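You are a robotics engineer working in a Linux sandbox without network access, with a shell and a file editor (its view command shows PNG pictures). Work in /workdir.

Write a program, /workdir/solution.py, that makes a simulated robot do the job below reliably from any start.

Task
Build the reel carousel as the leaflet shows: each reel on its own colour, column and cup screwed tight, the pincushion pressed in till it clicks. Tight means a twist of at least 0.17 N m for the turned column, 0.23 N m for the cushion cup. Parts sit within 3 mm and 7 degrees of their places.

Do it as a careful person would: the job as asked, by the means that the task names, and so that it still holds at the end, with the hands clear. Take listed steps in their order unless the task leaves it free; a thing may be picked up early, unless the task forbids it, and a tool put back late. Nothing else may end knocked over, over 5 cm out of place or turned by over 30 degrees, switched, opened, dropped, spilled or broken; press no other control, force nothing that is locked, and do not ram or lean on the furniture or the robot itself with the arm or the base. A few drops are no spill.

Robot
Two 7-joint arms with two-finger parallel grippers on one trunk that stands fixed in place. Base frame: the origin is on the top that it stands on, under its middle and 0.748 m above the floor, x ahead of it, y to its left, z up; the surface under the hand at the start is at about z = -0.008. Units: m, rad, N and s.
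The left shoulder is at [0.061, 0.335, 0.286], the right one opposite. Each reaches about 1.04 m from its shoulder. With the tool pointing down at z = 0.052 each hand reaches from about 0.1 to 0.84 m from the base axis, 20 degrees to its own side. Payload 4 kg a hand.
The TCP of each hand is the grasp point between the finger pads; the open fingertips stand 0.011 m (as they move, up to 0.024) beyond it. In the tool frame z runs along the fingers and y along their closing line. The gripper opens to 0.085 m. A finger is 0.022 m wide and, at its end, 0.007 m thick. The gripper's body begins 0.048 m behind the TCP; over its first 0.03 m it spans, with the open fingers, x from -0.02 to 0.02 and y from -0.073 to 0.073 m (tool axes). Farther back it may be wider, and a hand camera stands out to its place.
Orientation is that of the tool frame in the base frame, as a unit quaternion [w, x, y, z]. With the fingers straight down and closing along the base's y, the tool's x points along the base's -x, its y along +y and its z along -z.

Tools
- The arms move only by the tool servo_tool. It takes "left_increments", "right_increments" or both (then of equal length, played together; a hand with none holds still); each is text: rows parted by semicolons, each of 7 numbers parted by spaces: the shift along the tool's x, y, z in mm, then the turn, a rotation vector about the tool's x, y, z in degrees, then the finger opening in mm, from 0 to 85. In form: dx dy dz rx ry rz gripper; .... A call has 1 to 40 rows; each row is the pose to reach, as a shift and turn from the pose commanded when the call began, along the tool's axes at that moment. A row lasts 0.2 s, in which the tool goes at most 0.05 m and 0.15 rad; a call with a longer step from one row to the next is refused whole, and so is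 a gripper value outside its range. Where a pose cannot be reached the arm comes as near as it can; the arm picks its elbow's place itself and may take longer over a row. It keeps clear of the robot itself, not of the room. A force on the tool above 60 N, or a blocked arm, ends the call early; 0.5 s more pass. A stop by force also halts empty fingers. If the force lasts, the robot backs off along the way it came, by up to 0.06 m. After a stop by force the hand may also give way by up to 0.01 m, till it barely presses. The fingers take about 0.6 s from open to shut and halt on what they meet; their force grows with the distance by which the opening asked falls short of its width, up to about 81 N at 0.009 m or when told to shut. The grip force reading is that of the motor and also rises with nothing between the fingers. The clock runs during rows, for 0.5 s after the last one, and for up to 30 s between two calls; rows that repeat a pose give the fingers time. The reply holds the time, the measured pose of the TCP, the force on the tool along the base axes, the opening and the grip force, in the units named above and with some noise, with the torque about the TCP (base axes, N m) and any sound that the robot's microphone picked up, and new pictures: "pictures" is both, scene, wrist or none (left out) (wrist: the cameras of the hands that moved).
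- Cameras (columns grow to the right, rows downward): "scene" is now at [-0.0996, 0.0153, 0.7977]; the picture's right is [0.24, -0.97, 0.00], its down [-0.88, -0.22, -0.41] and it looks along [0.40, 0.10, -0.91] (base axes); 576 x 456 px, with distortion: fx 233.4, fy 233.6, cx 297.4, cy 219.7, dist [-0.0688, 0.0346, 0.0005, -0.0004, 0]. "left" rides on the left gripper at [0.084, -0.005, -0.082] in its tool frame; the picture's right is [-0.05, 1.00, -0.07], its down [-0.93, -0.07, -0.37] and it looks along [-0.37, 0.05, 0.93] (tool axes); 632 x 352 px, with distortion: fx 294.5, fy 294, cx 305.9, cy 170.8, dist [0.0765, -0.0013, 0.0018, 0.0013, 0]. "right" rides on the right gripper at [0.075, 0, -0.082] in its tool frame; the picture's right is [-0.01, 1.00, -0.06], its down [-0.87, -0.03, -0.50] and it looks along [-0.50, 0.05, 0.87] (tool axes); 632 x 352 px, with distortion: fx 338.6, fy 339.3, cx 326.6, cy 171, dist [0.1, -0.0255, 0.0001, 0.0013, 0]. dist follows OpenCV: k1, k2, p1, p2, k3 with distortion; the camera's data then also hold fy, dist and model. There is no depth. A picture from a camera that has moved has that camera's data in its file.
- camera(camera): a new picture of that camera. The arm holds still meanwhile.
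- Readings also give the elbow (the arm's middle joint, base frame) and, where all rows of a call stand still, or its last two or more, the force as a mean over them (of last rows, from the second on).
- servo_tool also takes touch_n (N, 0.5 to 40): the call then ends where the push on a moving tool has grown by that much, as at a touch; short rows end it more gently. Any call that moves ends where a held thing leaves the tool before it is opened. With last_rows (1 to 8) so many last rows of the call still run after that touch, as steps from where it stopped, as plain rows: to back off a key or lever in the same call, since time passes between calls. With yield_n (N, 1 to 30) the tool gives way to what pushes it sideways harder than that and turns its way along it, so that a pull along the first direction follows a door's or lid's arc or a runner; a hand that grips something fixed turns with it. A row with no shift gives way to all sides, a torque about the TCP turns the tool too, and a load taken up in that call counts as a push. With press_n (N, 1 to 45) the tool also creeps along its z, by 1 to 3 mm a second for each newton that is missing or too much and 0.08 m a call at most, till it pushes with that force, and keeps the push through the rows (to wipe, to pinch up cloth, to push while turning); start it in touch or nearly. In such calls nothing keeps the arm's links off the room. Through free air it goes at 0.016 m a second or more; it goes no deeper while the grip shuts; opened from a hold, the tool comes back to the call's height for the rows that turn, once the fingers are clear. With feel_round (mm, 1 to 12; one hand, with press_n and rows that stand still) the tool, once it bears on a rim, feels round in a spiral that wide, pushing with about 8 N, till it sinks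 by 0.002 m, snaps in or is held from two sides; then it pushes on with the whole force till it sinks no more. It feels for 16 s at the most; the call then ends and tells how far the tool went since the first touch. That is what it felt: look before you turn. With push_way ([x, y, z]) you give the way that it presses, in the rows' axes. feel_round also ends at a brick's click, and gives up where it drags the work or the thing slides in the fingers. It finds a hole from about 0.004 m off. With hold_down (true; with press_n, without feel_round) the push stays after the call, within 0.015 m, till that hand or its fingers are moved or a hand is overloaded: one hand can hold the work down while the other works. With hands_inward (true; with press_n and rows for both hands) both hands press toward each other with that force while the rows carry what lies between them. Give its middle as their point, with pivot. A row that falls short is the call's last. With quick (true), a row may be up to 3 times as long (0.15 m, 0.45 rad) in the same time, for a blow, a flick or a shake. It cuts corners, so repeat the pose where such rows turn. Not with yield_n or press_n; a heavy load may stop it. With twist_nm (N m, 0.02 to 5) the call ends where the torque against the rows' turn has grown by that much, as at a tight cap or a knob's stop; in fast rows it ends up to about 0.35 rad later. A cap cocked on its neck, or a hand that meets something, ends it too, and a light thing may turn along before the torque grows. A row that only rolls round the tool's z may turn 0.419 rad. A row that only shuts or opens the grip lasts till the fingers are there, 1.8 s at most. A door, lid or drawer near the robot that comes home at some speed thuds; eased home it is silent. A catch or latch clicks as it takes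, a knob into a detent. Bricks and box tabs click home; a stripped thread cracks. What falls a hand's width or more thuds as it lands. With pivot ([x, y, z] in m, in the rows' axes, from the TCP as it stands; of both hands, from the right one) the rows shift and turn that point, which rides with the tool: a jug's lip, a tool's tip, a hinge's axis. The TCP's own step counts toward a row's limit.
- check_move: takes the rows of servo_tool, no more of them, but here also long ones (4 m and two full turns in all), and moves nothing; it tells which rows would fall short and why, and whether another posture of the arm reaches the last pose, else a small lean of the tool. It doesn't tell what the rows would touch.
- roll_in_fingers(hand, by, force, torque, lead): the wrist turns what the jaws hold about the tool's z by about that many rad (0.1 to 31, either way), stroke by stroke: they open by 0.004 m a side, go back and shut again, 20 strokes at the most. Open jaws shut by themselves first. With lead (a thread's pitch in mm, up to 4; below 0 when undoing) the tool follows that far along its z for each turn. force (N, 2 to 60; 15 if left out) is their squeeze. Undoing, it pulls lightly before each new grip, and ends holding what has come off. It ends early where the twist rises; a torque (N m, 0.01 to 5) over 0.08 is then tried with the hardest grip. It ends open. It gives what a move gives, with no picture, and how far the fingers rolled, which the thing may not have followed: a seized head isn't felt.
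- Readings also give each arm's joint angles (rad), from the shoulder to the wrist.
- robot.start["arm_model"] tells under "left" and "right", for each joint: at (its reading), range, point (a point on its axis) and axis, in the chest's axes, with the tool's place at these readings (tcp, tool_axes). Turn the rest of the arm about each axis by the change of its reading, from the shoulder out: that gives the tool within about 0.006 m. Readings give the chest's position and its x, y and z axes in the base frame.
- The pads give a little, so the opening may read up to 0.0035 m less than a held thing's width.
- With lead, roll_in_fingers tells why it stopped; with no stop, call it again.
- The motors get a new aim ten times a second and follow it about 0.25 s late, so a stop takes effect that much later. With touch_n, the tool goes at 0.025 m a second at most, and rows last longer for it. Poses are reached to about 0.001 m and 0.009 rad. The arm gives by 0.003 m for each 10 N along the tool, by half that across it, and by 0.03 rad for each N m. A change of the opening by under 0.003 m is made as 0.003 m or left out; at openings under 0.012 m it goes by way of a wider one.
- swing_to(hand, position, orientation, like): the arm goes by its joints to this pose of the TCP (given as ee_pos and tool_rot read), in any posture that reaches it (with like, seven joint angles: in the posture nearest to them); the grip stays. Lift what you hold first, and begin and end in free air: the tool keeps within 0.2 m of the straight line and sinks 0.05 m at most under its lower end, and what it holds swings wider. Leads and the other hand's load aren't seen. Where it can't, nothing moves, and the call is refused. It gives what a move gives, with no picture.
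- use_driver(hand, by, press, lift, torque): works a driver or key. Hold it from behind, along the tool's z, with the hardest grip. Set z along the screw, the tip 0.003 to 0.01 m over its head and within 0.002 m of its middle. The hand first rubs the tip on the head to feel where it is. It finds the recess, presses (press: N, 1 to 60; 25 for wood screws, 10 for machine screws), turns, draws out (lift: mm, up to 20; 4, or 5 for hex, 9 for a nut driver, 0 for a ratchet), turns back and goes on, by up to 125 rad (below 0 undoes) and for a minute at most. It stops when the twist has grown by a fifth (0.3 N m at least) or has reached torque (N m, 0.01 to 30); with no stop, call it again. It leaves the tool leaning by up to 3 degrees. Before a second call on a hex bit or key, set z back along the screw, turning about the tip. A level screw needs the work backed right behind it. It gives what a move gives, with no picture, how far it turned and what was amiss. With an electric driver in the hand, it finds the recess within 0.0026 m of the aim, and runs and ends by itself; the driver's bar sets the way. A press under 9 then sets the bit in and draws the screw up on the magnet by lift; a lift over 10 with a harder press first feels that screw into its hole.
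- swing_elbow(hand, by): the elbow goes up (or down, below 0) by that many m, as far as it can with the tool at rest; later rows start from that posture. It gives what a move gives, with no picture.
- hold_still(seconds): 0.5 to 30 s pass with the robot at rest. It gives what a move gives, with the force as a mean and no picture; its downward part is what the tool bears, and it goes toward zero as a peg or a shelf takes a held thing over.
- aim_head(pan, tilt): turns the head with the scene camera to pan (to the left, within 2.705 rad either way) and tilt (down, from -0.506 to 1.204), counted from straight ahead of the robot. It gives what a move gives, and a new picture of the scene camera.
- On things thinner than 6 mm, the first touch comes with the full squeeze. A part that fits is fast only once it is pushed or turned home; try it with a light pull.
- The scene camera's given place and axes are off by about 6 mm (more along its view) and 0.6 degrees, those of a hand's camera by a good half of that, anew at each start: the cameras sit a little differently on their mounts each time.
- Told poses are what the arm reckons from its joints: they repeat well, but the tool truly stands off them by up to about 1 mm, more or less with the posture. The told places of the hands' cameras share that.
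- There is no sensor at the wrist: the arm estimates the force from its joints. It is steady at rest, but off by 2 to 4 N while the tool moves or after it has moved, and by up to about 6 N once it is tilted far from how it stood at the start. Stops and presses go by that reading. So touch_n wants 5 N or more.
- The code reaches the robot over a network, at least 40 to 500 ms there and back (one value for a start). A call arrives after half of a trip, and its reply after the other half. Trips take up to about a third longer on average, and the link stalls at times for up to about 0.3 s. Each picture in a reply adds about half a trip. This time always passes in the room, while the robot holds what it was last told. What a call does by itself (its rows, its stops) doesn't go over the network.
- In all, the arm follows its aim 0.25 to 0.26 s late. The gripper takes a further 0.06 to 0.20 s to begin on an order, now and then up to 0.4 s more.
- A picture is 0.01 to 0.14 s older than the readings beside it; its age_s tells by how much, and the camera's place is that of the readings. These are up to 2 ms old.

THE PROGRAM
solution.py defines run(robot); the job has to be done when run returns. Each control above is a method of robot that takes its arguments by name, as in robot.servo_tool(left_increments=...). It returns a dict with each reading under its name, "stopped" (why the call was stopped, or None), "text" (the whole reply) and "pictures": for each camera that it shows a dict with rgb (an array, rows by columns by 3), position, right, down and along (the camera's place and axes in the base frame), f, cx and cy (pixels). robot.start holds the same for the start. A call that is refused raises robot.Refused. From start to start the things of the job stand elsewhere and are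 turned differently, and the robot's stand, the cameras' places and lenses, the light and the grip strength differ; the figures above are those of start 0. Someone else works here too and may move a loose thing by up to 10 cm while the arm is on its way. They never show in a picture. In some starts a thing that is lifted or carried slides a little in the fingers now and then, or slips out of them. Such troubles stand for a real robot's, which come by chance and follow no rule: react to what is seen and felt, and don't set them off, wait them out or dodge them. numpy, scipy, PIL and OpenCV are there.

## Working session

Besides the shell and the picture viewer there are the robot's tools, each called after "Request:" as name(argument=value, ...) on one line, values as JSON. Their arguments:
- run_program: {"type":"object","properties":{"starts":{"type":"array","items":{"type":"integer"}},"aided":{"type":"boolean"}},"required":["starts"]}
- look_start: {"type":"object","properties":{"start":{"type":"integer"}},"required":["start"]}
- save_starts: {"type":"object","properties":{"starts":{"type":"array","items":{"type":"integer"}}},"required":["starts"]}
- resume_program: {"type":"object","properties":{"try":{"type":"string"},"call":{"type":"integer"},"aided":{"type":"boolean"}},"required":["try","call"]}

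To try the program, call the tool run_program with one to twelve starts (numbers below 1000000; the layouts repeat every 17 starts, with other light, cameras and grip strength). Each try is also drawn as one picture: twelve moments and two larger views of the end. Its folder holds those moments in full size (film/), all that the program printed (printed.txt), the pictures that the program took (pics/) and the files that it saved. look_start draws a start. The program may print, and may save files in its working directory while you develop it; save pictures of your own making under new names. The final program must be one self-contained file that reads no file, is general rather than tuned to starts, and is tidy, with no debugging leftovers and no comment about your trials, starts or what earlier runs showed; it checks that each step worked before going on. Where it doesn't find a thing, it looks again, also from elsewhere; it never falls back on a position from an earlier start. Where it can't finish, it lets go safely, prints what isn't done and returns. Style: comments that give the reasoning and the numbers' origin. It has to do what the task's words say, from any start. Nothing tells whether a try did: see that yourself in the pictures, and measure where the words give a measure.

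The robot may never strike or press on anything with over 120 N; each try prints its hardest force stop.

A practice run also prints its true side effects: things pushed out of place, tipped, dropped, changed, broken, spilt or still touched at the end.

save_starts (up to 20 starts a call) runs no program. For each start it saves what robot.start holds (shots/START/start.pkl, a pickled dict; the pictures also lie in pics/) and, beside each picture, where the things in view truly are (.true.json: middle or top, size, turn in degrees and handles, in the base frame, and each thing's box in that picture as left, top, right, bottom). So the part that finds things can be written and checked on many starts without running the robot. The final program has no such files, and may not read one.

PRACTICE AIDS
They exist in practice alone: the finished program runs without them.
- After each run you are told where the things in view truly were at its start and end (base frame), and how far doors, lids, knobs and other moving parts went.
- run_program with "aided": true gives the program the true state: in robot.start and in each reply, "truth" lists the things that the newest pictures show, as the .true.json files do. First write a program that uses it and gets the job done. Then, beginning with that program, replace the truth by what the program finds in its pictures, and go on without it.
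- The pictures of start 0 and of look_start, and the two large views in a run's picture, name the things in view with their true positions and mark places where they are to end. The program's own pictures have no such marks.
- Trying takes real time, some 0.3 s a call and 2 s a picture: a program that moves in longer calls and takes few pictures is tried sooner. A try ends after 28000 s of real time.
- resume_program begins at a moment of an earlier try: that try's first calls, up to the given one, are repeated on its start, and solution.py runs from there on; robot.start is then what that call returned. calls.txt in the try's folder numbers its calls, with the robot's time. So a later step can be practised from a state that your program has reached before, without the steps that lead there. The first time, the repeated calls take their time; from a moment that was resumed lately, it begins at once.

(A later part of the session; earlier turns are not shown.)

Request:
run_program(starts=[1010,1011,1012,1013,1014,1015,1016,1017,1018,1019,1020,1021])

```text
start 1010: the program ran to its end; ended at 1014 s after 517 calls; force stops 0; side effects: none; picture: runs/049_start1010/film.png
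truly, at the start (base frame, m): carousel base middle [0.364, 0.408, 0.012], turned -62.0 degrees; reel dowel middle [0.099, 0.705, 0.034], turned -130.0 degrees; red cotton reel middle [0.164, 0.246, 0.016], turned 120.0 degrees; reel dowel middle [0.125, 0.671, 0.034], turned -142.0 degrees; blue cotton reel middle [0.241, 0.3, 0.016], turned 53.0 degrees; reel dowel middle [0.15, 0.638, 0.034], turned 24.0 degrees; reel dowel middle [0.175, 0.604, 0.034], turned 98.0 degrees; white cotton reel middle [0.551, -0.036, 0.016], turned 1.0 degrees; reel dowel middle [0.201, 0.57, 0.034], turned 37.0 degrees; purple cotton reel middle [0.406, 0.118, 0.016], turned 119.0 degrees; reel dowel middle [0.226, 0.536, 0.034], turned -82.0 degrees; black cotton reel middle [0.265, 0.137, 0.016], turned 94.0 degrees; thimble shelf middle [0.383, 0.581, 0.006], turned -94.0 degrees; steel thimble middle [0.333, 0.055, 0.007], turned 16.0 degrees; steel thimble middle [0.186, 0.103, 0.007], turned -56.0 degrees; turned column middle [0.312, 0.72, 0.012], turned -30.0 degrees
truly, at the end (base frame, m): carousel base middle [0.361, 0.408, 0.012], turned -60.0 degrees; red cotton reel middle [0.395, 0.348, 0.039], turned -30.0 degrees; blue cotton reel middle [0.43, 0.408, 0.039], turned 98.0 degrees; reel dowel middle [0.291, 0.407, 0.034], turned 5.0 degrees; green cotton reel middle [0.395, 0.468, 0.039], turned 135.0 degrees; reel dowel middle [0.326, 0.468, 0.034], turned 126.0 degrees; white cotton reel middle [0.326, 0.468, 0.039], turned -14.0 degrees; reel dowel middle [0.395, 0.468, 0.034], turned 48.0 degrees; purple cotton reel middle [0.29, 0.407, 0.039], turned 0.0 degrees; black cotton reel middle [0.325, 0.348, 0.039], turned -116.0 degrees; thimble shelf middle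 [0.361, 0.407, 0.129], turned -59.0 degrees; steel thimble middle [0.337, 0.446, 0.139], turned -163.0 degrees; steel thimble middle [0.384, 0.37, 0.139], turned -56.0 degrees; turned column middle [0.361, 0.408, 0.083], turned -25.0 degrees; cushion cup middle [0.361, 0.408, 0.153], turned -117.0 degrees; red pincushion middle [0.361, 0.408, 0.178], turned 25.0 degrees
The column is tight.
The cup is tight.
The pincushion has clicked.
The carousel is built.

start 1011: the program ran to its end; ended at 1064 s after 597 calls; force stops 0; side effects: none; picture: runs/049_start1011/film.png
truly, at the start (base frame, m): carousel base middle [0.228, 0.152, 0.007], turned -67.0 degrees; red cotton reel middle [0.438, -0.003, 0.011], turned 93.0 degrees; blue cotton reel middle [0.491, -0.159, 0.011], turned -166.0 degrees; green cotton reel middle [0.458, -0.053, 0.011], turned 135.0 degrees; white cotton reel middle [0.458, 0.054, 0.011], turned 161.0 degrees; purple cotton reel middle [0.398, 0.1, 0.011], turned 5.0 degrees; black cotton reel middle [0.463, -0.23, 0.011], turned 172.0 degrees; thimble shelf middle [0.493, 0.542, 0.001], turned 79.0 degrees; steel thimble middle [0.273, -0.08, 0.002], turned -161.0 degrees; steel thimble middle [0.316, -0.137, 0.002], turned 147.0 degrees; turned column middle [0.431, 0.304, 0.007], turned 57.0 degrees; cushion cup middle [0.237, -0.228, 0.003], turned -172.0 degrees; red pincushion middle [0.407, -0.151, 0.008], turned 155.0 degrees; leaflet middle [0.628, 0.155, 0.128], turned -92.0 degrees; sail cross middle [0.396, -0.352, 0.033], turned -114.0 degrees; sail holder middle [0.396, -0.352, 0.013], turned -114.0 degrees
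truly, at the end (base frame, m): carousel base middle [0.235, 0.159, 0.007], turned -112.0 degrees; reel dowel middle [0.274, 0.109, 0.027], turned -53.0 degrees; red cotton reel middle [0.212, 0.099, 0.032], turned 51.0 degrees; reel dowel middle [0.211, 0.099, 0.027], turned 106.0 degrees; blue cotton reel middle [0.275, 0.108, 0.032], turned 122.0 degrees; reel dowel middle [0.172, 0.15, 0.027], turned 37.0 degrees; green cotton reel middle [0.299, 0.167, 0.032], turned 108.0 degrees; purple cotton reel middle [0.196, 0.209, 0.032], turned 173.0 degrees; black cotton reel middle [0.172, 0.149, 0.032], turned -155.0 degrees; thimble shelf middle [0.236, 0.158, 0.114], turned -115.0 degrees; steel thimble middle [0.252, 0.195, 0.123], turned -56.0 degrees; steel thimble middle [0.219, 0.122, 0.123], turned -32.0 degrees; turned column middle [0.235, 0.159, 0.072], turned -18.0 degrees; cushion cup middle [0.235, 0.159, 0.136], turned -164.0 degrees; red pincushion middle [0.235, 0.159, 0.159], turned 159.0 degrees
Trying again: the column is not where it was.
The column is tight.
The cup is tight.
The pincushion has clicked.
The carousel is built.

start 1012: the program ran to its end; ended at 1056 s after 596 calls; force stops 0; side effects: none; picture: runs/049_start1012/film.png
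truly, at the start (base frame, m): carousel base middle [0.314, 0.18, 0.015], turned -81.0 degrees; reel dowel middle [0.326, 0.502, 0.035], turned -62.0 degrees; red cotton reel middle [0.448, 0.082, 0.019], turned 31.0 degrees; reel dowel middle [0.322, 0.464, 0.035], turned -1.0 degrees; blue cotton reel middle [0.268, -0.212, 0.019], turned 91.0 degrees; reel dowel middle [0.318, 0.425, 0.035], turned 94.0 degrees; green cotton reel middle [0.451, 0.209, 0.019], turned 64.0 degrees; reel dowel middle [0.314, 0.387, 0.035], turned -150.0 degrees; white cotton reel middle [0.453, -0.215, 0.019], turned -61.0 degrees; reel dowel middle [0.31, 0.349, 0.035], turned 70.0 degrees; purple cotton reel middle [0.137, -0.05, 0.019], turned 153.0 degrees; reel dowel middle [0.306, 0.31, 0.035], turned -98.0 degrees; black cotton reel middle [0.153, -0.102, 0.019], turned 104.0 degrees; thimble shelf middle [0.474, 0.371, 0.009], turned -125.0 degrees; steel thimble middle [0.415, -0.026, 0.01], turned -120.0 degrees; steel thimble middle [0.31, -0.028, 0.01], turned 178.0 degrees
truly, at the end (base frame, m): carousel base middle [0.316, 0.183, 0.015], turned -70.0 degrees; red cotton reel middle [0.337, 0.123, 0.04], turned -5.0 degrees; reel dowel middle [0.275, 0.134, 0.035], turned 58.0 degrees; green cotton reel middle [0.356, 0.233, 0.04], turned 103.0 degrees; reel dowel middle [0.253, 0.193, 0.035], turned -142.0 degrees; white cotton reel middle [0.294, 0.243, 0.04], turned 98.0 degrees; reel dowel middle [0.294, 0.242, 0.035], turned -27.0 degrees; purple cotton reel middle [0.253, 0.194, 0.04], turned -153.0 degrees; reel dowel middle [0.356, 0.232, 0.035], turned -60.0 degrees; black cotton reel middle [0.276, 0.134, 0.04], turned 22.0 degrees; thimble shelf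 middle [0.315, 0.183, 0.122], turned 106.0 degrees; steel thimble middle [0.327, 0.144, 0.131], turned 60.0 degrees; steel thimble middle [0.304, 0.222, 0.131], turned -138.0 degrees; turned column middle [0.316, 0.183, 0.08], turned -25.0 degrees; cushion cup middle [0.316, 0.183, 0.143], turned 4.0 degrees; red pincushion middle [0.316, 0.183, 0.166], turned -147.0 degrees
The column is tight.
Trying again: the fingers don't hold the shelf.
The cup is tight.
The pincushion has clicked.
The carousel is built.

start 1013: the program ran to its end; ended at 1077 s after 525 calls; force stops 0; side effects: none; picture: runs/049_start1013/film.png
truly, at the start (base frame, m): carousel base middle [0.386, 0.103, 0.018], turned 82.0 degrees; red cotton reel middle [0.155, -0.044, 0.022], turned -100.0 degrees; blue cotton reel middle [0.398, -0.06, 0.022], turned 31.0 degrees; green cotton reel middle [0.306, -0.054, 0.022], turned -102.0 degrees; reel dowel middle [0.179, 0.398, 0.04], turned -124.0 degrees; white cotton reel middle [0.369, -0.117, 0.022], turned 125.0 degrees; reel dowel middle [0.171, 0.356, 0.04], turned 21.0 degrees; purple cotton reel middle [0.593, -0.251, 0.022], turned 130.0 degrees; reel dowel middle [0.163, 0.314, 0.04], turned -5.0 degrees; black cotton reel middle [0.313, 0.288, 0.022], turned -159.0 degrees; thimble shelf middle [0.357, 0.429, 0.011], turned 108.0 degrees; steel thimble middle [0.187, 0.175, 0.012], turned -110.0 degrees; steel thimble middle [0.504, -0.102, 0.012], turned -100.0 degrees; turned column middle [0.306, 0.633, 0.017], turned -52.0 degrees; cushion cup middle [0.238, 0.113, 0.013], turned -107.0 degrees; red pincushion middle [0.459, -0.024, 0.018], turned 59.0 degrees
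truly, at the end (base frame, m): carousel base middle [0.388, 0.109, 0.018], turned 85.0 degrees; reel dowel middle [0.446, 0.068, 0.04], turned -110.0 degrees; red cotton reel middle [0.395, 0.179, 0.045], turned -98.0 degrees; reel dowel middle [0.382, 0.039, 0.04], turned -76.0 degrees; blue cotton reel middle [0.331, 0.151, 0.045], turned -59.0 degrees; reel dowel middle [0.324, 0.08, 0.04], turned -159.0 degrees; green cotton reel middle [0.325, 0.08, 0.045], turned -42.0 degrees; white cotton reel middle [0.382, 0.04, 0.045], turned 96.0 degrees; purple cotton reel middle [0.446, 0.067, 0.045], turned -155.0 degrees; black cotton reel middle [0.452, 0.139, 0.045], turned -175.0 degrees; thimble shelf middle [0.388, 0.11, 0.136], turned 84.0 degrees; steel thimble middle [0.392, 0.154, 0.146], turned -126.0 degrees; steel thimble middle [0.383, 0.065, 0.146], turned -100.0 degrees; turned column middle [0.388, 0.109, 0.089], turned 126.0 degrees; cushion cup middle [0.388, 0.109, 0.16], turned -111.0 degrees; red pincushion middle [0.388, 0.109, 0.185], turned -1.0 degrees
The column is tight.
The cup is tight.
The pincushion has clicked.
The carousel is built.

start 1014: the program ran to its end; ended at 1263 s after 636 calls; force stops 0; side effects: none; picture: runs/049_start1014/film.png
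truly, at the start (base frame, m): carousel base middle [0.338, 0.082, 0.009], turned -96.0 degrees; red cotton reel middle [0.579, -0.199, 0.012], turned -179.0 degrees; reel dowel middle [0.197, 0.413, 0.028], turned 32.0 degrees; blue cotton reel middle [0.347, -0.14, 0.012], turned -130.0 degrees; green cotton reel middle [0.389, -0.079, 0.012], turned 108.0 degrees; white cotton reel middle [0.623, -0.139, 0.012], turned 109.0 degrees; purple cotton reel middle [0.301, -0.248, 0.012], turned 74.0 degrees; black cotton reel middle [0.17, -0.001, 0.012], turned -2.0 degrees; thimble shelf middle [0.35, 0.312, 0.003], turned 116.0 degrees; steel thimble middle [0.347, -0.293, 0.004], turned -62.0 degrees; steel thimble middle [0.47, -0.056, 0.004], turned 121.0 degrees; turned column middle [0.0, 0.181, 0.008], turned -135.0 degrees; cushion cup middle [0.157, -0.301, 0.005], turned 138.0 degrees; red pincushion middle [0.528, -0.132, 0.009], turned 95.0 degrees; sail cross middle [0.48, -0.389, 0.039], turned -68.0 degrees; leaflet middle [0.57, 0.144, 0.126], turned -75.0 degrees
truly, at the end (base frame, m): carousel base middle [0.346, 0.088, 0.009], turned -126.0 degrees; reel dowel middle [0.372, 0.03, 0.028], turned 22.0 degrees; red cotton reel middle [0.31, 0.038, 0.033], turned -84.0 degrees; reel dowel middle [0.31, 0.037, 0.028], turned 33.0 degrees; blue cotton reel middle [0.373, 0.03, 0.033], turned 110.0 degrees; green cotton reel middle [0.409, 0.081, 0.033], turned 34.0 degrees; white cotton reel middle [0.284, 0.093, 0.033], turned 125.0 degrees; purple cotton reel middle [0.32, 0.144, 0.033], turned 44.0 degrees; reel dowel middle [0.409, 0.081, 0.028], turned 164.0 degrees; black cotton reel middle [0.383, 0.138, 0.033], turned 144.0 degrees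; thimble shelf middle [0.347, 0.087, 0.114], turned 54.0 degrees; steel thimble middle [0.323, 0.055, 0.123], turned 115.0 degrees; steel thimble middle [0.37, 0.119, 0.123], turned -15.0 degrees; turned column middle [0.346, 0.088, 0.072], turned -83.0 degrees; cushion cup middle [0.346, 0.088, 0.135], turned 115.0 degrees; red pincushion middle [0.346, 0.088, 0.158], turned -25.0 degrees
The column is tight.
Trying again: the right hand was stopped on its way: stopped in row 6 (right hand): the held thing left the tool; the commanded pose is now the measured one.
Trying again: the reel is not over its seat.
Trying again: the reel did not go in.
Trying again: the reel did not go in.
Trying again: the reel is not over its seat.
The cup is tight.
The pincushion has clicked.
The carousel is built.

start 1015: the program ran to its end; ended at 1145 s after 582 calls; force stops 0; side effects: none; picture: runs/049_start1015/film.png
truly, at the start (base frame, m): carousel base middle [0.291, 0.045, 0.01], turned -100.0 degrees; red cotton reel middle [0.148, -0.019, 0.014], turned 124.0 degrees; blue cotton reel middle [0.213, -0.211, 0.014], turned -104.0 degrees; green cotton reel middle [0.153, -0.248, 0.014], turned -6.0 degrees; reel dowel middle [0.181, 0.366, 0.031], turned -122.0 degrees; white cotton reel middle [0.138, -0.107, 0.014], turned -178.0 degrees; reel dowel middle [0.18, 0.327, 0.031], turned -23.0 degrees; purple cotton reel middle [0.063, -0.245, 0.014], turned -74.0 degrees; reel dowel middle [0.178, 0.289, 0.031], turned -144.0 degrees; black cotton reel middle [0.303, -0.314, 0.014], turned 168.0 degrees; thimble shelf middle [0.278, 0.284, 0.005], turned 157.0 degrees; steel thimble middle [0.31, -0.235, 0.006], turned 119.0 degrees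; steel thimble middle [0.1, 0.022, 0.006], turned 42.0 degrees; turned column middle [0.445, 0.34, 0.01], turned -110.0 degrees; cushion cup middle [0.391, -0.089, 0.007], turned -162.0 degrees; red pincushion middle [0.315, -0.131, 0.011], turned -21.0 degrees
truly, at the end (base frame, m): carousel base middle [0.291, 0.044, 0.01], turned -110.0 degrees; red cotton reel middle [0.27, -0.015, 0.036], turned 111.0 degrees; reel dowel middle [0.269, -0.016, 0.031], turned 125.0 degrees; blue cotton reel middle [0.332, -0.006, 0.036], turned -42.0 degrees; reel dowel middle [0.228, 0.033, 0.031], turned 43.0 degrees; reel dowel middle [0.25, 0.093, 0.031], turned 1.0 degrees; white cotton reel middle [0.313, 0.104, 0.036], turned 169.0 degrees; purple cotton reel middle [0.25, 0.093, 0.036], turned -71.0 degrees; black cotton reel middle [0.229, 0.034, 0.036], turned 36.0 degrees; thimble shelf middle [0.292, 0.044, 0.118], turned -111.0 degrees; steel thimble middle [0.278, 0.007, 0.126], turned -16.0 degrees; steel thimble middle [0.306, 0.081, 0.126], turned 87.0 degrees; cushion cup middle [0.291, 0.044, 0.139], turned 40.0 degrees; red pincushion middle [0.291, 0.044, 0.162], turned -96.0 degrees
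The column is tight.
The cup is tight.
The pincushion has clicked.
The carousel is built.

start 1016: the program ran to its end; ended at 1018 s after 590 calls; force stops 0; side effects: none; picture: runs/049_start1016/film.png
truly, at the start (base frame, m): carousel base middle [0.419, 0.018, 0.014], turned 76.0 degrees; reel dowel middle [0.133, 0.253, 0.034], turned 92.0 degrees; red cotton reel middle [0.193, 0.009, 0.018], turned 111.0 degrees; blue cotton reel middle [0.487, -0.207, 0.018], turned 118.0 degrees; reel dowel middle [0.173, 0.19, 0.034], turned 119.0 degrees; green cotton reel middle [0.328, -0.171, 0.018], turned -135.0 degrees; white cotton reel middle [0.216, -0.355, 0.018], turned 28.0 degrees; purple cotton reel middle [0.41, -0.204, 0.018], turned -29.0 degrees; reel dowel middle [0.233, 0.095, 0.034], turned -2.0 degrees; black cotton reel middle [0.255, -0.095, 0.018], turned 171.0 degrees; thimble shelf middle [0.413, 0.25, 0.009], turned 34.0 degrees; steel thimble middle [0.347, -0.353, 0.009], turned 131.0 degrees; steel thimble middle [0.427, -0.371, 0.009], turned 5.0 degrees; turned column middle [0.206, 0.349, 0.014], turned -170.0 degrees; cushion cup middle [0.196, -0.127, 0.01], turned -170.0 degrees; red pincushion middle [0.446, -0.145, 0.015], turned 175.0 degrees
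truly, at the end (base frame, m): carousel base middle [0.417, 0.019, 0.014], turned 81.0 degrees; reel dowel middle [0.466, -0.02, 0.034], turned -146.0 degrees; red cotton reel middle [0.427, 0.079, 0.038], turned -113.0 degrees; reel dowel middle [0.408, -0.042, 0.034], turned -79.0 degrees; blue cotton reel middle [0.369, 0.058, 0.038], turned -30.0 degrees; green cotton reel middle [0.359, -0.004, 0.038], turned -179.0 degrees; white cotton reel middle [0.408, -0.043, 0.038], turned 179.0 degrees; purple cotton reel middle [0.465, -0.02, 0.038], turned -88.0 degrees; reel dowel middle [0.475, 0.041, 0.034], turned -120.0 degrees; black cotton reel middle [0.475, 0.042, 0.038], turned -98.0 degrees; thimble shelf middle [0.417, 0.019, 0.118], turned -98.0 degrees; steel thimble middle [0.423, 0.057, 0.127], turned -154.0 degrees; steel thimble middle [0.412, -0.019, 0.127], turned -160.0 degrees; turned column middle [0.417, 0.019, 0.077], turned 24.0 degrees; cushion cup middle [0.417, 0.019, 0.139], turned 61.0 degrees; red pincushion middle [0.417, 0.019, 0.161], turned 55.0 degrees
The column is tight.
The cup is tight.
The pincushion has clicked.
The carousel is built.

start 1017: the program ran to its end; ended at 1072 s after 541 calls; force stops 0; side effects: none; picture: runs/049_start1017/film.png
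truly, at the start (base frame, m): carousel base middle [0.176, 0.527, 0.008], turned -72.0 degrees; reel dowel middle [0.165, 0.981, 0.029], turned -125.0 degrees; red cotton reel middle [0.339, 0.502, 0.012], turned 9.0 degrees; reel dowel middle [0.178, 0.943, 0.029], turned 120.0 degrees; blue cotton reel middle [0.392, 0.433, 0.012], turned -26.0 degrees; reel dowel middle [0.192, 0.905, 0.029], turned 120.0 degrees; green cotton reel middle [0.259, 0.311, 0.012], turned 11.0 degrees; reel dowel middle [0.206, 0.867, 0.029], turned 3.0 degrees; white cotton reel middle [0.319, 0.324, 0.012], turned 168.0 degrees; reel dowel middle [0.219, 0.829, 0.029], turned 145.0 degrees; purple cotton reel middle [0.307, 0.779, 0.012], turned 81.0 degrees; reel dowel middle [0.233, 0.791, 0.029], turned -84.0 degrees; black cotton reel middle [0.34, 0.413, 0.012], turned 66.0 degrees; thimble shelf middle [0.455, 1.001, 0.002], turned -23.0 degrees; steel thimble middle [0.478, 0.271, 0.003], turned -109.0 degrees; steel thimble middle [0.453, 0.384, 0.003], turned 35.0 degrees
truly, at the end (base frame, m): carousel base middle [0.178, 0.521, 0.008], turned -82.0 degrees; blue cotton reel middle [0.24, 0.495, 0.034], turned -60.0 degrees; green cotton reel middle [0.232, 0.562, 0.034], turned 51.0 degrees; reel dowel middle [0.117, 0.547, 0.029], turned 27.0 degrees; white cotton reel middle [0.171, 0.587, 0.034], turned -121.0 degrees; reel dowel middle [0.17, 0.587, 0.029], turned 140.0 degrees; purple cotton reel middle [0.117, 0.547, 0.034], turned 107.0 degrees; reel dowel middle [0.231, 0.562, 0.029], turned 150.0 degrees; thimble shelf middle [0.179, 0.521, 0.12], turned 98.0 degrees; steel thimble middle [0.173, 0.563, 0.13], turned -79.0 degrees; steel thimble middle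 [0.186, 0.479, 0.13], turned 111.0 degrees; cushion cup middle [0.178, 0.521, 0.143], turned 179.0 degrees; red pincushion middle [0.178, 0.521, 0.167], turned 26.0 degrees
The column is tight.
Trying again: the cup is not where it was.
Trying again: the cup has moved.
The cup is tight.
The pincushion has clicked.
The carousel is built.

start 1018: the program ran to its end; ended at 994 s after 565 calls; force stops 0; side effects: none; picture: runs/049_start1018/film.png
truly, at the start (base frame, m): carousel base middle [0.353, -0.031, 0.008], turned -47.0 degrees; reel dowel middle [0.381, 0.331, 0.029], turned -140.0 degrees; red cotton reel middle [0.359, -0.311, 0.012], turned 72.0 degrees; reel dowel middle [0.379, 0.29, 0.029], turned -153.0 degrees; blue cotton reel middle [0.183, -0.178, 0.012], turned -100.0 degrees; reel dowel middle [0.377, 0.25, 0.029], turned 146.0 degrees; green cotton reel middle [0.123, 0.054, 0.012], turned 84.0 degrees; reel dowel middle [0.375, 0.209, 0.029], turned -143.0 degrees; white cotton reel middle [0.504, -0.423, 0.012], turned -74.0 degrees; reel dowel middle [0.373, 0.168, 0.029], turned -77.0 degrees; purple cotton reel middle [0.393, -0.209, 0.012], turned -36.0 degrees; reel dowel middle [0.371, 0.127, 0.029], turned -14.0 degrees; black cotton reel middle [0.326, -0.451, 0.012], turned -12.0 degrees; thimble shelf middle [0.549, 0.238, 0.001], turned 153.0 degrees; steel thimble middle [0.149, -0.314, 0.003], turned 36.0 degrees; steel thimble middle [0.305, -0.301, 0.003], turned -51.0 degrees
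truly, at the end (base frame, m): carousel base middle [0.353, -0.031, 0.008], turned -47.0 degrees; reel dowel middle [0.399, -0.081, 0.029], turned -93.0 degrees; red cotton reel middle [0.398, -0.082, 0.034], turned -165.0 degrees; reel dowel middle [0.332, -0.096, 0.029], turned 134.0 degrees; blue cotton reel middle [0.418, -0.017, 0.034], turned -97.0 degrees; green cotton reel middle [0.373, 0.033, 0.034], turned 116.0 degrees; white cotton reel middle [0.308, 0.018, 0.034], turned 3.0 degrees; purple cotton reel middle [0.286, -0.047, 0.034], turned -63.0 degrees; reel dowel middle [0.419, -0.016, 0.029], turned -42.0 degrees; black cotton reel middle [0.333, -0.096, 0.034], turned 96.0 degrees; thimble shelf middle [0.352, -0.032, 0.121], turned -47.0 degrees; steel thimble middle [0.324, -0.001, 0.13], turned -174.0 degrees; steel thimble middle [0.382, -0.062, 0.13], turned -50.0 degrees; turned column middle [0.353, -0.031, 0.076], turned 47.0 degrees; cushion cup middle [0.353, -0.031, 0.144], turned 17.0 degrees; red pincushion middle [0.353, -0.031, 0.168], turned 100.0 degrees
The column is tight.
The cup is tight.
The pincushion has clicked.
The carousel is built.

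start 1019: the program ran to its end; ended at 1297 s after 558 calls; force stops 0; side effects: none; picture: runs/049_start1019/film.png
truly, at the start (base frame, m): carousel base middle [0.308, 0.262, 0.01], turned -99.0 degrees; reel dowel middle [0.342, 0.64, 0.033], turned -83.0 degrees; red cotton reel middle [0.381, 0.096, 0.014], turned -175.0 degrees; reel dowel middle [0.352, 0.598, 0.033], turned 109.0 degrees; blue cotton reel middle [0.372, -0.031, 0.014], turned 21.0 degrees; reel dowel middle [0.362, 0.556, 0.033], turned 136.0 degrees; green cotton reel middle [0.494, 0.139, 0.014], turned -93.0 degrees; reel dowel middle [0.372, 0.514, 0.033], turned -153.0 degrees; white cotton reel middle [0.284, -0.01, 0.014], turned 10.0 degrees; reel dowel middle [0.382, 0.472, 0.033], turned 8.0 degrees; purple cotton reel middle [0.461, 0.233, 0.014], turned 103.0 degrees; reel dowel middle [0.392, 0.43, 0.033], turned 177.0 degrees; black cotton reel middle [0.118, 0.186, 0.014], turned 20.0 degrees; thimble shelf middle [0.052, 0.49, 0.004], turned -160.0 degrees; steel thimble middle [0.121, 0.006, 0.005], turned -76.0 degrees; steel thimble middle [0.204, 0.141, 0.005], turned -46.0 degrees
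truly, at the end (base frame, m): carousel base middle [0.313, 0.263, 0.01], turned -120.0 degrees; reel dowel middle [0.349, 0.201, 0.033], turned -78.0 degrees; red cotton reel middle [0.278, 0.199, 0.038], turned -178.0 degrees; blue cotton reel middle [0.35, 0.201, 0.038], turned 168.0 degrees; green cotton reel middle [0.385, 0.264, 0.038], turned -110.0 degrees; white cotton reel middle [0.348, 0.326, 0.038], turned -143.0 degrees; reel dowel middle [0.348, 0.325, 0.033], turned 21.0 degrees; purple cotton reel middle [0.277, 0.325, 0.038], turned -95.0 degrees; reel dowel middle [0.385, 0.263, 0.033], turned 9.0 degrees; black cotton reel middle [0.241, 0.261, 0.038], turned -102.0 degrees; thimble shelf middle [0.314, 0.262, 0.13], turned -119.0 degrees; steel thimble middle [0.335, 0.302, 0.14], turned 29.0 degrees; steel thimble middle [0.291, 0.223, 0.14], turned -166.0 degrees; turned column middle [0.313, 0.263, 0.083], turned -106.0 degrees; cushion cup middle [0.313, 0.263, 0.154], turned 178.0 degrees; red pincushion middle [0.313, 0.263, 0.18], turned -47.0 degrees
The column is tight.
Trying again: the shelf does not sit right.
The cup is tight.
The pincushion has clicked.
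The carousel is built.

start 1020: the program ran to its end; ended at 1226 s after 660 calls; force stops 0; side effects: none; picture: runs/049_start1020/film.png
truly, at the start (base frame, m): carousel base middle [0.384, 0.059, 0.01], turned -83.0 degrees; red cotton reel middle [0.265, -0.079, 0.014], turned 67.0 degrees; reel dowel middle [0.206, 0.407, 0.032], turned -113.0 degrees; blue cotton reel middle [0.174, -0.12, 0.014], turned -153.0 degrees; reel dowel middle [0.226, 0.37, 0.032], turned -7.0 degrees; green cotton reel middle [0.321, -0.308, 0.014], turned -72.0 degrees; reel dowel middle [0.246, 0.333, 0.032], turned -71.0 degrees; white cotton reel middle [0.189, 0.028, 0.014], turned 20.0 degrees; reel dowel middle [0.266, 0.296, 0.032], turned -102.0 degrees; purple cotton reel middle [0.491, -0.233, 0.014], turned -168.0 degrees; reel dowel middle [0.286, 0.258, 0.032], turned 143.0 degrees; black cotton reel middle [0.445, -0.099, 0.014], turned 172.0 degrees; thimble shelf middle [0.427, 0.296, 0.003], turned 33.0 degrees; steel thimble middle [0.276, -0.164, 0.004], turned -11.0 degrees; steel thimble middle [0.333, -0.18, 0.004], turned 47.0 degrees; turned column middle [0.479, 0.539, 0.009], turned -69.0 degrees
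truly, at the end (base frame, m): carousel base middle [0.385, 0.058, 0.009], turned -84.0 degrees; reel dowel middle [0.448, 0.03, 0.032], turned 149.0 degrees; red cotton reel middle [0.392, -0.01, 0.037], turned -9.0 degrees; blue cotton reel middle [0.449, 0.031, 0.037], turned 103.0 degrees; green cotton reel middle [0.441, 0.099, 0.037], turned -161.0 degrees; white cotton reel middle [0.378, 0.127, 0.037], turned 109.0 degrees; reel dowel middle [0.378, 0.128, 0.032], turned 23.0 degrees; purple cotton reel middle [0.321, 0.087, 0.037], turned -79.0 degrees; reel dowel middle [0.441, 0.099, 0.032], turned 143.0 degrees; black cotton reel middle [0.329, 0.018, 0.037], turned 143.0 degrees; thimble shelf middle [0.385, 0.058, 0.127], turned -84.0 degrees; steel thimble middle [0.381, 0.102, 0.136], turned 168.0 degrees; steel thimble middle [0.39, 0.015, 0.136], turned 2.0 degrees; turned column middle [0.385, 0.058, 0.08], turned 1.0 degrees; cushion cup middle [0.385, 0.058, 0.15], turned -138.0 degrees; red pincushion middle [0.385, 0.058, 0.175], turned 113.0 degrees
The column is tight.
Trying again: the fingers don't hold the shelf.
The cup is tight.
The pincushion has clicked.
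The carousel is built.

start 1021: the program ran to its end; ended at 1114 s after 563 calls; force stops 0; side effects: none; picture: runs/049_start1021/film.png
truly, at the start (base frame, m): carousel base middle [0.311, 0.34, 0.01], turned -104.0 degrees; reel dowel middle [0.112, 0.618, 0.03], turned 113.0 degrees; red cotton reel middle [0.284, 0.146, 0.014], turned 41.0 degrees; reel dowel middle [0.094, 0.585, 0.03], turned 45.0 degrees; blue cotton reel middle [0.393, 0.11, 0.014], turned 40.0 degrees; reel dowel middle [0.076, 0.551, 0.03], turned -69.0 degrees; green cotton reel middle [0.047, 0.17, 0.014], turned 117.0 degrees; reel dowel middle [0.057, 0.518, 0.03], turned -73.0 degrees; white cotton reel middle [0.11, 0.151, 0.014], turned 161.0 degrees; purple cotton reel middle [0.176, 0.197, 0.014], turned 119.0 degrees; reel dowel middle [0.021, 0.451, 0.03], turned 87.0 degrees; black cotton reel middle [0.408, 0.001, 0.014], turned -89.0 degrees; thimble shelf middle [0.447, 0.777, 0.004], turned 126.0 degrees; steel thimble middle [0.112, 0.241, 0.005], turned -24.0 degrees; steel thimble middle [0.191, 0.007, 0.005], turned 98.0 degrees; turned column middle [0.299, 0.746, 0.01], turned -85.0 degrees
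truly, at the end (base frame, m): carousel base middle [0.31, 0.336, 0.01], turned -115.0 degrees; red cotton reel middle [0.283, 0.279, 0.035], turned -142.0 degrees; blue cotton reel middle [0.346, 0.285, 0.035], turned -158.0 degrees; reel dowel middle [0.247, 0.331, 0.03], turned 153.0 degrees; green cotton reel middle [0.373, 0.341, 0.035], turned -6.0 degrees; reel dowel middle [0.336, 0.393, 0.03], turned -137.0 degrees; white cotton reel middle [0.335, 0.393, 0.035], turned -113.0 degrees; purple cotton reel middle [0.273, 0.388, 0.035], turned -50.0 degrees; reel dowel middle [0.274, 0.388, 0.03], turned 23.0 degrees; black cotton reel middle [0.246, 0.331, 0.035], turned 133.0 degrees; thimble shelf middle [0.309, 0.336, 0.116], turned 66.0 degrees; steel thimble middle [0.293, 0.3, 0.124], turned -145.0 degrees; steel thimble middle [0.326, 0.372, 0.124], turned -172.0 degrees; turned column middle [0.31, 0.336, 0.074], turned 149.0 degrees; cushion cup middle [0.31, 0.336, 0.137], turned -22.0 degrees; red pincushion middle [0.31, 0.336, 0.16], turned -23.0 degrees
The column is tight.
The cup is tight.
The pincushion has clicked.
The carousel is built.
```

```bash
cd /workdir && cat dev/chk.py dev/ends.py
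```

```text
# rows: start | base x y yaw | red blue green white purple black (x y, or - -) | shelf x y yaw | thimbles
import sys,numpy as np
for l in sys.stdin:
    s,b,r,sh,t=[np.array([np.nan if v=='-' else float(v) for v in p.split()]) for p in l.split('|')]
    r=r.reshape(-1,2)-b[:2]; t=t.reshape(-1,2)-sh[:2]; R=np.nanmean(np.hypot(*r.T)); a=np.radians(b[2]+60*np.arange(6))
    e=np.hypot(*(r-R*np.c_[np.cos(a),np.sin(a)]).T); u=R*42/66*np.array([np.cos(np.radians(sh[2])),np.sin(np.radians(sh[2]))])
    print(int(s[0]),'reels max %.1f (%d listed)'%(np.nanmax(e),np.isfinite(e).sum()),'shelf %.1f mm %d deg'%(np.hypot(*(sh[:2]-b[:2])),(sh[2]-b[2]+90)%180-90),'thimbles',[round(min(np.hypot(*(x-u)),np.hypot(*(x+u))),1) for x in t])
import sys,glob,cv2,numpy as np
ims=[]
for d in sorted(glob.glob('/workdir/runs/%s_*'%sys.argv[1])):
    F=sorted(glob.glob(d+'/pics/*.png'),key=lambda f:int(f.split('/')[-1].split('_')[0]))
    a=cv2.resize(cv2.imread(F[int(sys.argv[2])]),(500,278),interpolation=cv2.INTER_AREA); cv2.putText(a,d[-4:],(3,14),0,.5,(0,255,255)); ims.append(a)
ims+=[0*ims[0]]*(-len(ims)%3); cv2.imwrite('a.png',np.vstack([np.hstack(ims[i:i+3]) for i in range(0,len(ims),3)]))
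```

```bash
cd /workdir/dev && python3 chk.py <<'E'
1010|361 408 -60|395 348 430 408 395 468 326 468 290 407 325 348|361 407 -59|337 446 384 370
1011|235 159 -112|212 99 275 108 299 167 - - 196 209 172 149|236 158 -115|252 195 219 122
1012|316 183 -70|337 123 - - 356 233 294 243 253 194 276 134|315 183 106|327 144 304 222
1013|388 109 85|395 179 331 151 325 80 382 40 446 67 452 139|388 110 84|392 154 383 65
1014|346 88 -126|310 38 373 30 409 81 284 93 320 144 383 138|347 87 54|323 55 370 119
1015|291 44 -110|270 -15 332 -6 - - 313 104 250 93 229 34|292 44 -111|278 7 306 81
1016|417 19 81|427 79 369 58 359 -4 408 -43 465 -20 475 42|417 19 -98|423 57 412 -19
1017|178 521 -82|- - 240 495 232 562 171 587 117 547 - -|179 521 98|173 563 186 479
1018|353 -31 -47|398 -82 418 -17 373 33 308 18 286 -47 333 -96|352 -32 -47|324 -1 382 -62
1019|313 263 -120|278 199 350 201 385 264 348 326 277 325 241 261|314 262 -119|335 302 291 223
1020|385 58 -84|392 -10 449 31 441 99 378 127 321 87 329 18|385 58 -84|381 102 390 15
1021|310 336 -115|283 279 346 285 373 341 335 393 273 388 246 331|309 336 66|293 300 326 372
E
python3 ends.py 049 -1; cd ..; cat dev/src/*.py | cmp - solution.py && echo same
```

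```text
1010 reels max 1.8 (6 listed) shelf 1.0 mm 1 deg thimbles [np.float64(1.6), np.float64(1.0)]
1011 reels max 1.2 (5 listed) shelf 1.4 mm -3 deg thimbles [np.float64(1.3), np.float64(1.0)]
1012 reels max 1.5 (5 listed) shelf 1.0 mm -4 deg thimbles [np.float64(0.8), np.float64(0.2)]
1013 reels max 1.8 (6 listed) shelf 1.0 mm -1 deg thimbles [np.float64(0.9), np.float64(0.6)]
1014 reels max 108.8 (6 listed) shelf 1.4 mm 0 deg thimbles [np.float64(0.6), np.float64(0.4)]
1015 reels max 1.3 (5 listed) shelf 1.0 mm -1 deg thimbles [np.float64(0.9), np.float64(0.9)]
1016 reels max 1.3 (6 listed) shelf 0.0 mm 1 deg thimbles [np.float64(1.2), np.float64(1.2)]
1017 reels max 2.3 (4 listed) shelf 1.0 mm 0 deg thimbles [np.float64(0.2), np.float64(1.1)]
1018 reels max 1.9 (6 listed) shelf 1.4 mm 0 deg thimbles [np.float64(1.4), np.float64(1.6)]
1019 reels max 2.0 (6 listed) shelf 1.4 mm 1 deg thimbles [np.float64(1.3), np.float64(1.4)]
1020 reels max 1.4 (6 listed) shelf 0.0 mm 0 deg thimbles [np.float64(0.6), np.float64(0.9)]
1021 reels max 1.7 (6 listed) shelf 1.0 mm 1 deg thimbles [np.float64(0.8), np.float64(1.0)]
same
```

View /workdir/dev/a.png

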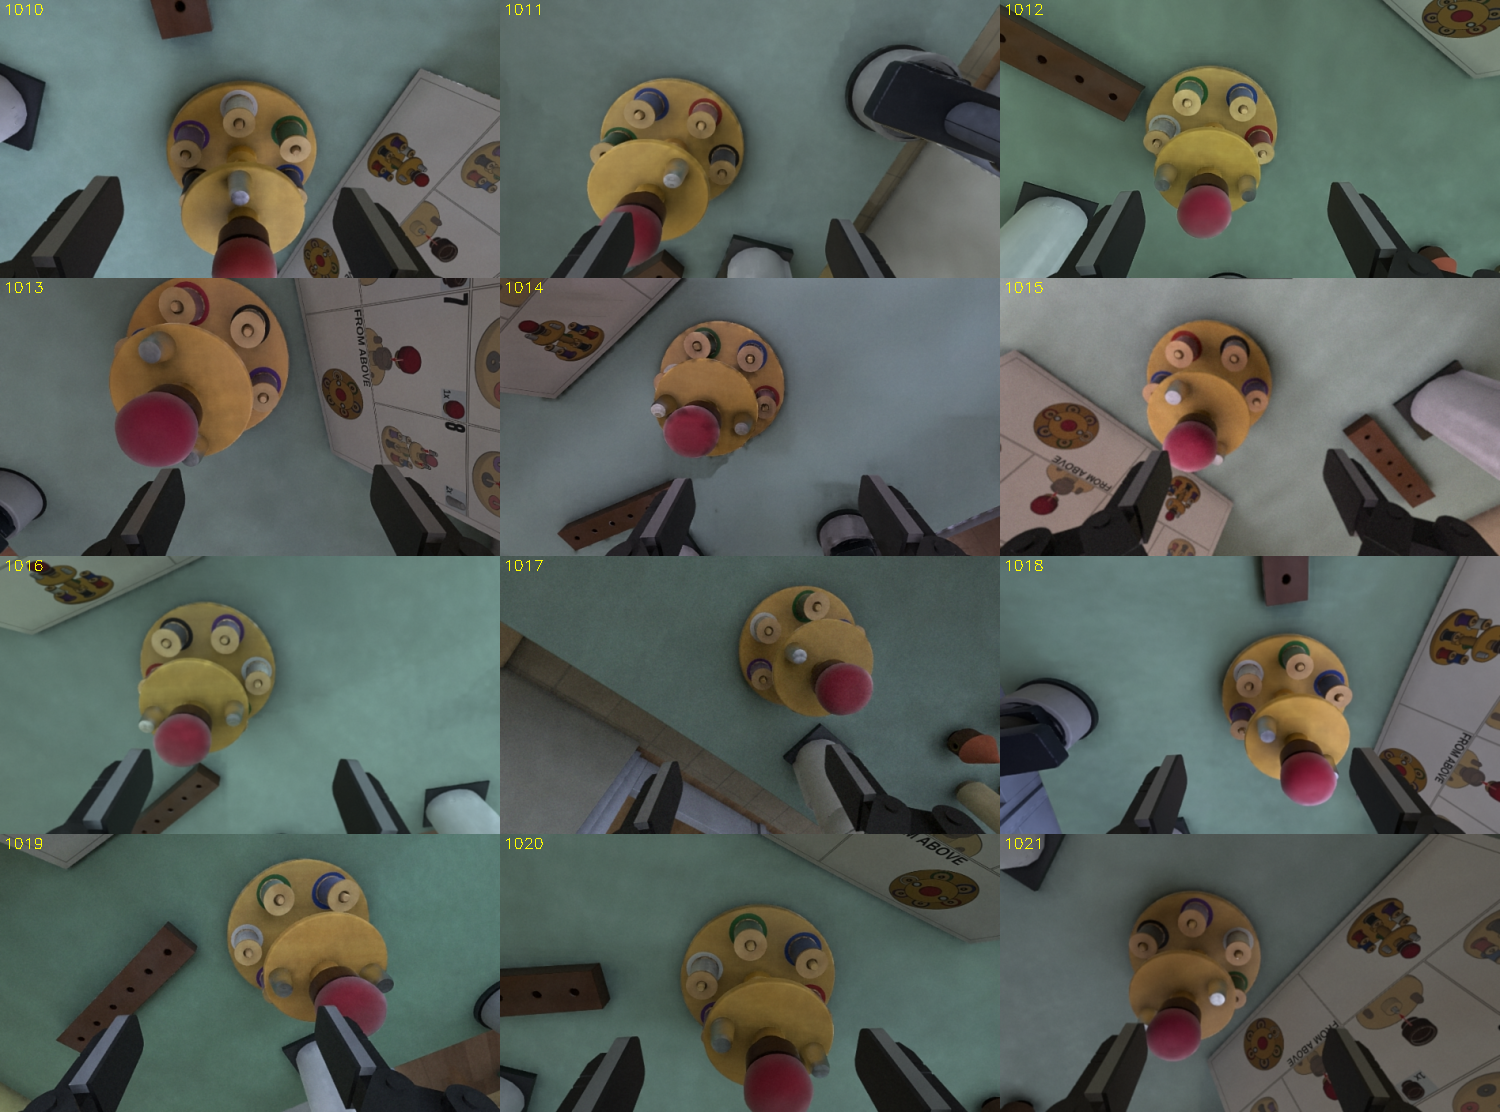

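View /workdir/runs/049_start1014/film.png

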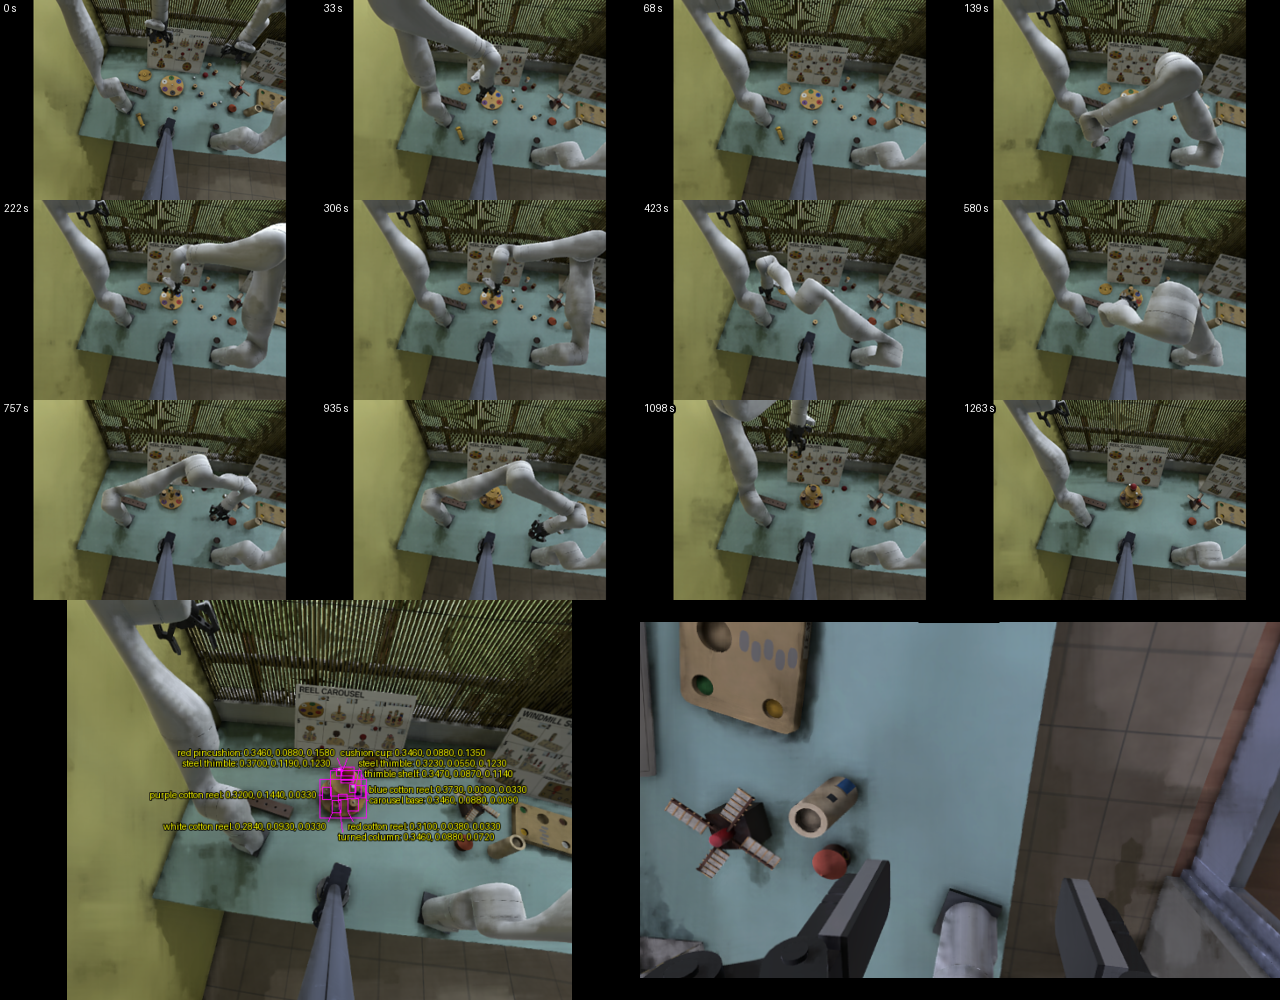

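```bash
cd /workdir && grep -n "THREADS" -B4 -A6 dev/src/c_parts.py dev/src/f_find.py | cut -d/ -f3- | head -60; sed -n '/^def disc_colours/,/^def turn_to_pegs/p' dev/src/f_find.py | head -90; sed -n 1,40p dev/src/d_view.py; sed -n 255,440p runs/049_start1014/calls.txt | grep camera | tr '\n' ';'
```

```text
f_find.py-6-             "red": [(0.52, 2.5), (-0.05, 0.7), (-1.5, 0.3)],
f_find.py-7-             "steel": [(0.055, 0.26), (-0.1, 0.3), (-0.75, 0.9)]}
f_find.py-8-# Threads in the same terms; a painted disc is about twice as far from grey.
f_find.py-9-GREY = np.array([0.14, 0.02])
f_find.py:10:THREADS = {"red": (0.62, -0.05, -0.75), "blue": (0.03, 0.34, -0.7), "green": (-0.13, -0.24, -0.75),
f_find.py-11-           "white": (0.14, 0.01, -0.05), "purple": (0.32, 0.29, -0.7), "black": (0.13, 0.01, -0.9)}
f_find.py-12-# Rows of likely shift and turn for a part that stands on a known level.
f_find.py-13-ON_LEVEL = np.diag([0.004, 0.004, 0, 0, 0, 0.1])[[0, 1, 5]]
f_find.py-14-
f_find.py-15-
f_find.py-16-def likeness(view, material):
--
f_find.py-154-
f_find.py-155-
f_find.py-156-def unlikeness(colours, names):
f_find.py-157-    """A table of how far each colour is from each of these threads'."""
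f_find.py:158:    apart = (np.array(colours)[:, None] - [THREADS[name] for name in names]) / [0.1, 0.1, 0.3]
f_find.py-159-    return (apart**2).sum(-1)
f_find.py-160-
f_find.py-161-
f_find.py-162-def name_colours(colours, names):
f_find.py-163-    """For each colour a different one of these threads' names."""
f_find.py-164-    return [names[k] for k in linear_sum_assignment(unlikeness(colours, names))[1]]
def disc_colours(view, base, screens=()):
    """The six discs' colours, brought to the threads' paler scale; nan for one that is hidden.

    They are taken near the rims, which stand out from under the reels.
    """
    colours = np.full((len(HOLES), 3), np.nan)
    for colour, hole in zip(colours, HOLES):
        points = hole + 18 * level(around(24)) + 22 * UP
        points = points[in_sight(view, base, points, screens)]
        if len(points) > 4:
            colour[:] = np.median(view.sample(view.colour, view.project(base.world(points))), 0)
    return np.c_[GREY + (colours[:, :2] - GREY) * 0.43, colours[:, 2] - 0.35]


def unlikeness(colours, names):
    """A table of how far each colour is from each of these threads'."""
    apart = (np.array(colours)[:, None] - [THREADS[name] for name in names]) / [0.1, 0.1, 0.3]
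    return (apart**2).sum(-1)


def name_colours(colours, names):
    """For each colour a different one of these threads' names."""
    return [names[k] for k in linear_sum_assignment(unlikeness(colours, names))[1]]


def stands_apart(part, known):
    return cylinder_gap(np.r_[part.middle, 0][None], cylinders_of(known)) > 2 * MM


def new_edges(view, known):
    """The picture's edge directions as complex numbers, without those of the known parts."""
    fresh = view.clear.copy()
    for part in known:
        outline = Outline(view, part, [other for other in known if other is not part])
        along = 3 * outline.normals[:, ::-1] * [1, -1]
        strokes = np.stack([outline.pixels - along, outline.pixels + along], 1)
        # The holder's model has dowels in all slots, but those count as parts of their own.
        strokes = strokes[outline.points[:, 2] <= part.kind.height]
        cv2.polylines(fresh, np.int32(strokes.round()), False, 0, 2)
    return (view.grain[..., 0] + 1j * view.grain[..., 1]) * fresh


def guess_poses(view, kind, size, anchors, known):
    """The part in every attitude near each anchor, wherever new edges suit it best."""
    # A dowel or a reel is the same either way up. The steps move a part's ends by 3 mm.
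    last = {DOWEL: 90, REEL: 90, SHELF: 60}.get(kind, 180)
    models = [resting(kind, size, tilt, yaw) for tilt in np.radians(np.arange(0, last + 1, 15))
              for yaw in around(int(kind.height * np.sin(tilt)) + 1)]
    border, guesses = 70, []
    edges = np.pad(new_edges(view, known), border)
    for anchor in anchors:
        pixel = (anchor - view.at) @ view.axes[:, 2] / view.lens["f"]
        steps = np.int32(disc_of(min(0.042 / pixel, border), 2, np.eye(2)))
        for model in models:
            part = model.moved(anchor - model.middle)
            outline = Outline(view, part)
            if outline.share > 0.6:
                some = slice(0, None, len(outline.points) // 48 + 1)
                spots = np.int32(outline.pixels[some].round()) + border
                found = edges.take((steps @ [1, edges.shape[1]])[:, None] + spots @ [1, edges.shape[1]])
                matches = (found @ np.complex64(outline.normals[some] @ [1, -1j]) ** 2).real / len(spots)
                shift = view.axes[:, :2] @ steps[matches.argmax()] * pixel
                guesses.append((part.moved(shift), matches.max()))
    return [part for part, _ in sorted(guesses, key=lambda guess: -guess[1])[:200]]


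def triangulate(views, guesses, known, floor):
    """The pose that suits two views best, from guesses made in the first, and its match."""
    edges = [new_edges(view, known) for view in views]

    def agreement(part):
        matches, (material, spots, _) = [], blob_spots(part)
        for view, fresh in zip(views, edges):
            outline = Outline(view, part, known)
            found = fresh[tuple(np.int32(outline.pixels.round()).T[::-1])]
            match = (found @ (outline.normals @ [1, -1j]) ** 2).real / max(len(found), 1)
            matches.append(match * min(outline.share / 0.5, 1))
        # Edges alone are often matched by chance, or by things that are not of the kit.
        alike = np.mean([view.sample(likeness(view, material), view.project(spots)) for view in views])
        possible = stands_apart(part, known) and part.bottom > floor - 6 * MM
        return min(matches) * min(alike / 0.5, 1) * possible

    def at_its_depth(part):
        ray = unit(part.middle - views[0].at)
        across = unit(np.cross(ray, views[1].at - views[0].at))
        shifts = spread(np.outer([-1.5, 0, 1.5], across) * MM, ray, np.arange(-42, 43, 1.5))
        return slide(views[1], part, shifts)[0]

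    def fitted(part):
        def build(unknowns):
# ---------------------------------------------------------------- pictures

# A channel this bright is clipped, and so says nothing about the colour.
WHITE = 250


class Camera:
    """A pinhole with OpenCV's distortion, at a place and with axes (right, down, along)."""

    def __init__(self, lens, at, axes):
        self.lens, self.at, self.axes = lens, at, axes
        self.height, self.width = lens["rgb"].shape[:2]

    def project(self, points):
        """Pixels (column, row); far outside the picture for what the lens cannot see."""
        lens = self.lens
        q = (points - self.at) @ self.axes
        depth = np.maximum(q[..., 2], 1e-4)
        x, y = q[..., 0] / depth, q[..., 1] / depth
        k1, k2, p1, p2, k3 = lens.get("dist", np.zeros(5))
        # Beyond the picture's corners the polynomial folds back, so it is held there.
        r2 = np.minimum(x * x + y * y, 0.3 * (self.width**2 + self.height**2) / lens["f"] ** 2)
        gain = 1 + r2 * (k1 + r2 * (k2 + r2 * k3)) + np.clip(2 * (p1 * y + p2 * x), -0.1, 0.1)
        return np.stack([lens["f"] * (x * gain + p2 * r2) + lens["cx"],
                         lens.get("fy", lens["f"]) * (y * gain + p1 * r2) + lens["cy"]], -1)


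class View(Camera):
    """One picture, and how far each pixel sees before the robot itself is in the way."""

    def __init__(self, picture, correction):
        axes = np.c_[picture["right"], picture["down"], picture["along"]]
        self.told = np.array(picture["position"]), Rotation.from_matrix(axes).as_matrix()
        super().__init__(picture, *self.told)
        self.correct(correction)
        self.image = cv2.GaussianBlur(np.float32(picture["rgb"]), (0, 0), 0.7)
        # Ratios of the channels hardly change with shade or exposure.
        logs = np.log(cv2.GaussianBlur(self.image, (0, 0), 0.7) + 8)
        self.tint = np.ascontiguousarray(logs[..., ::2] - logs[..., 1:2])
        self.light = logs.mean(-1)
258 511.3 s camera;265 524.5 s camera;267 529.0 s camera;277 542.4 s camera;279 549.8 s camera;281 553.3 s camera;284 558.2 s camera;287 566.5 s camera;294 578.5 s camera;297 581.6 s camera;307 614.9 s camera;315 641.9 s camera;321 651.7 s camera;323 659.9 s camera;325 666.9 s camera;331 681.5 s camera;335 687.6 s camera;342 701.3 s camera;348 721.8 s camera;356 734.3 s camera;363 747.7 s camera;366 754.1 s camera;374 766.8 s camera;381 780.3 s camera;386 791.8 s camera;394 805.7 s camera;401 819.0 s camera;412 842.4 s camera;420 857.0 s camera;427 870.2 s camera;430 877.0 s camera;437 887.6 s camera;
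```

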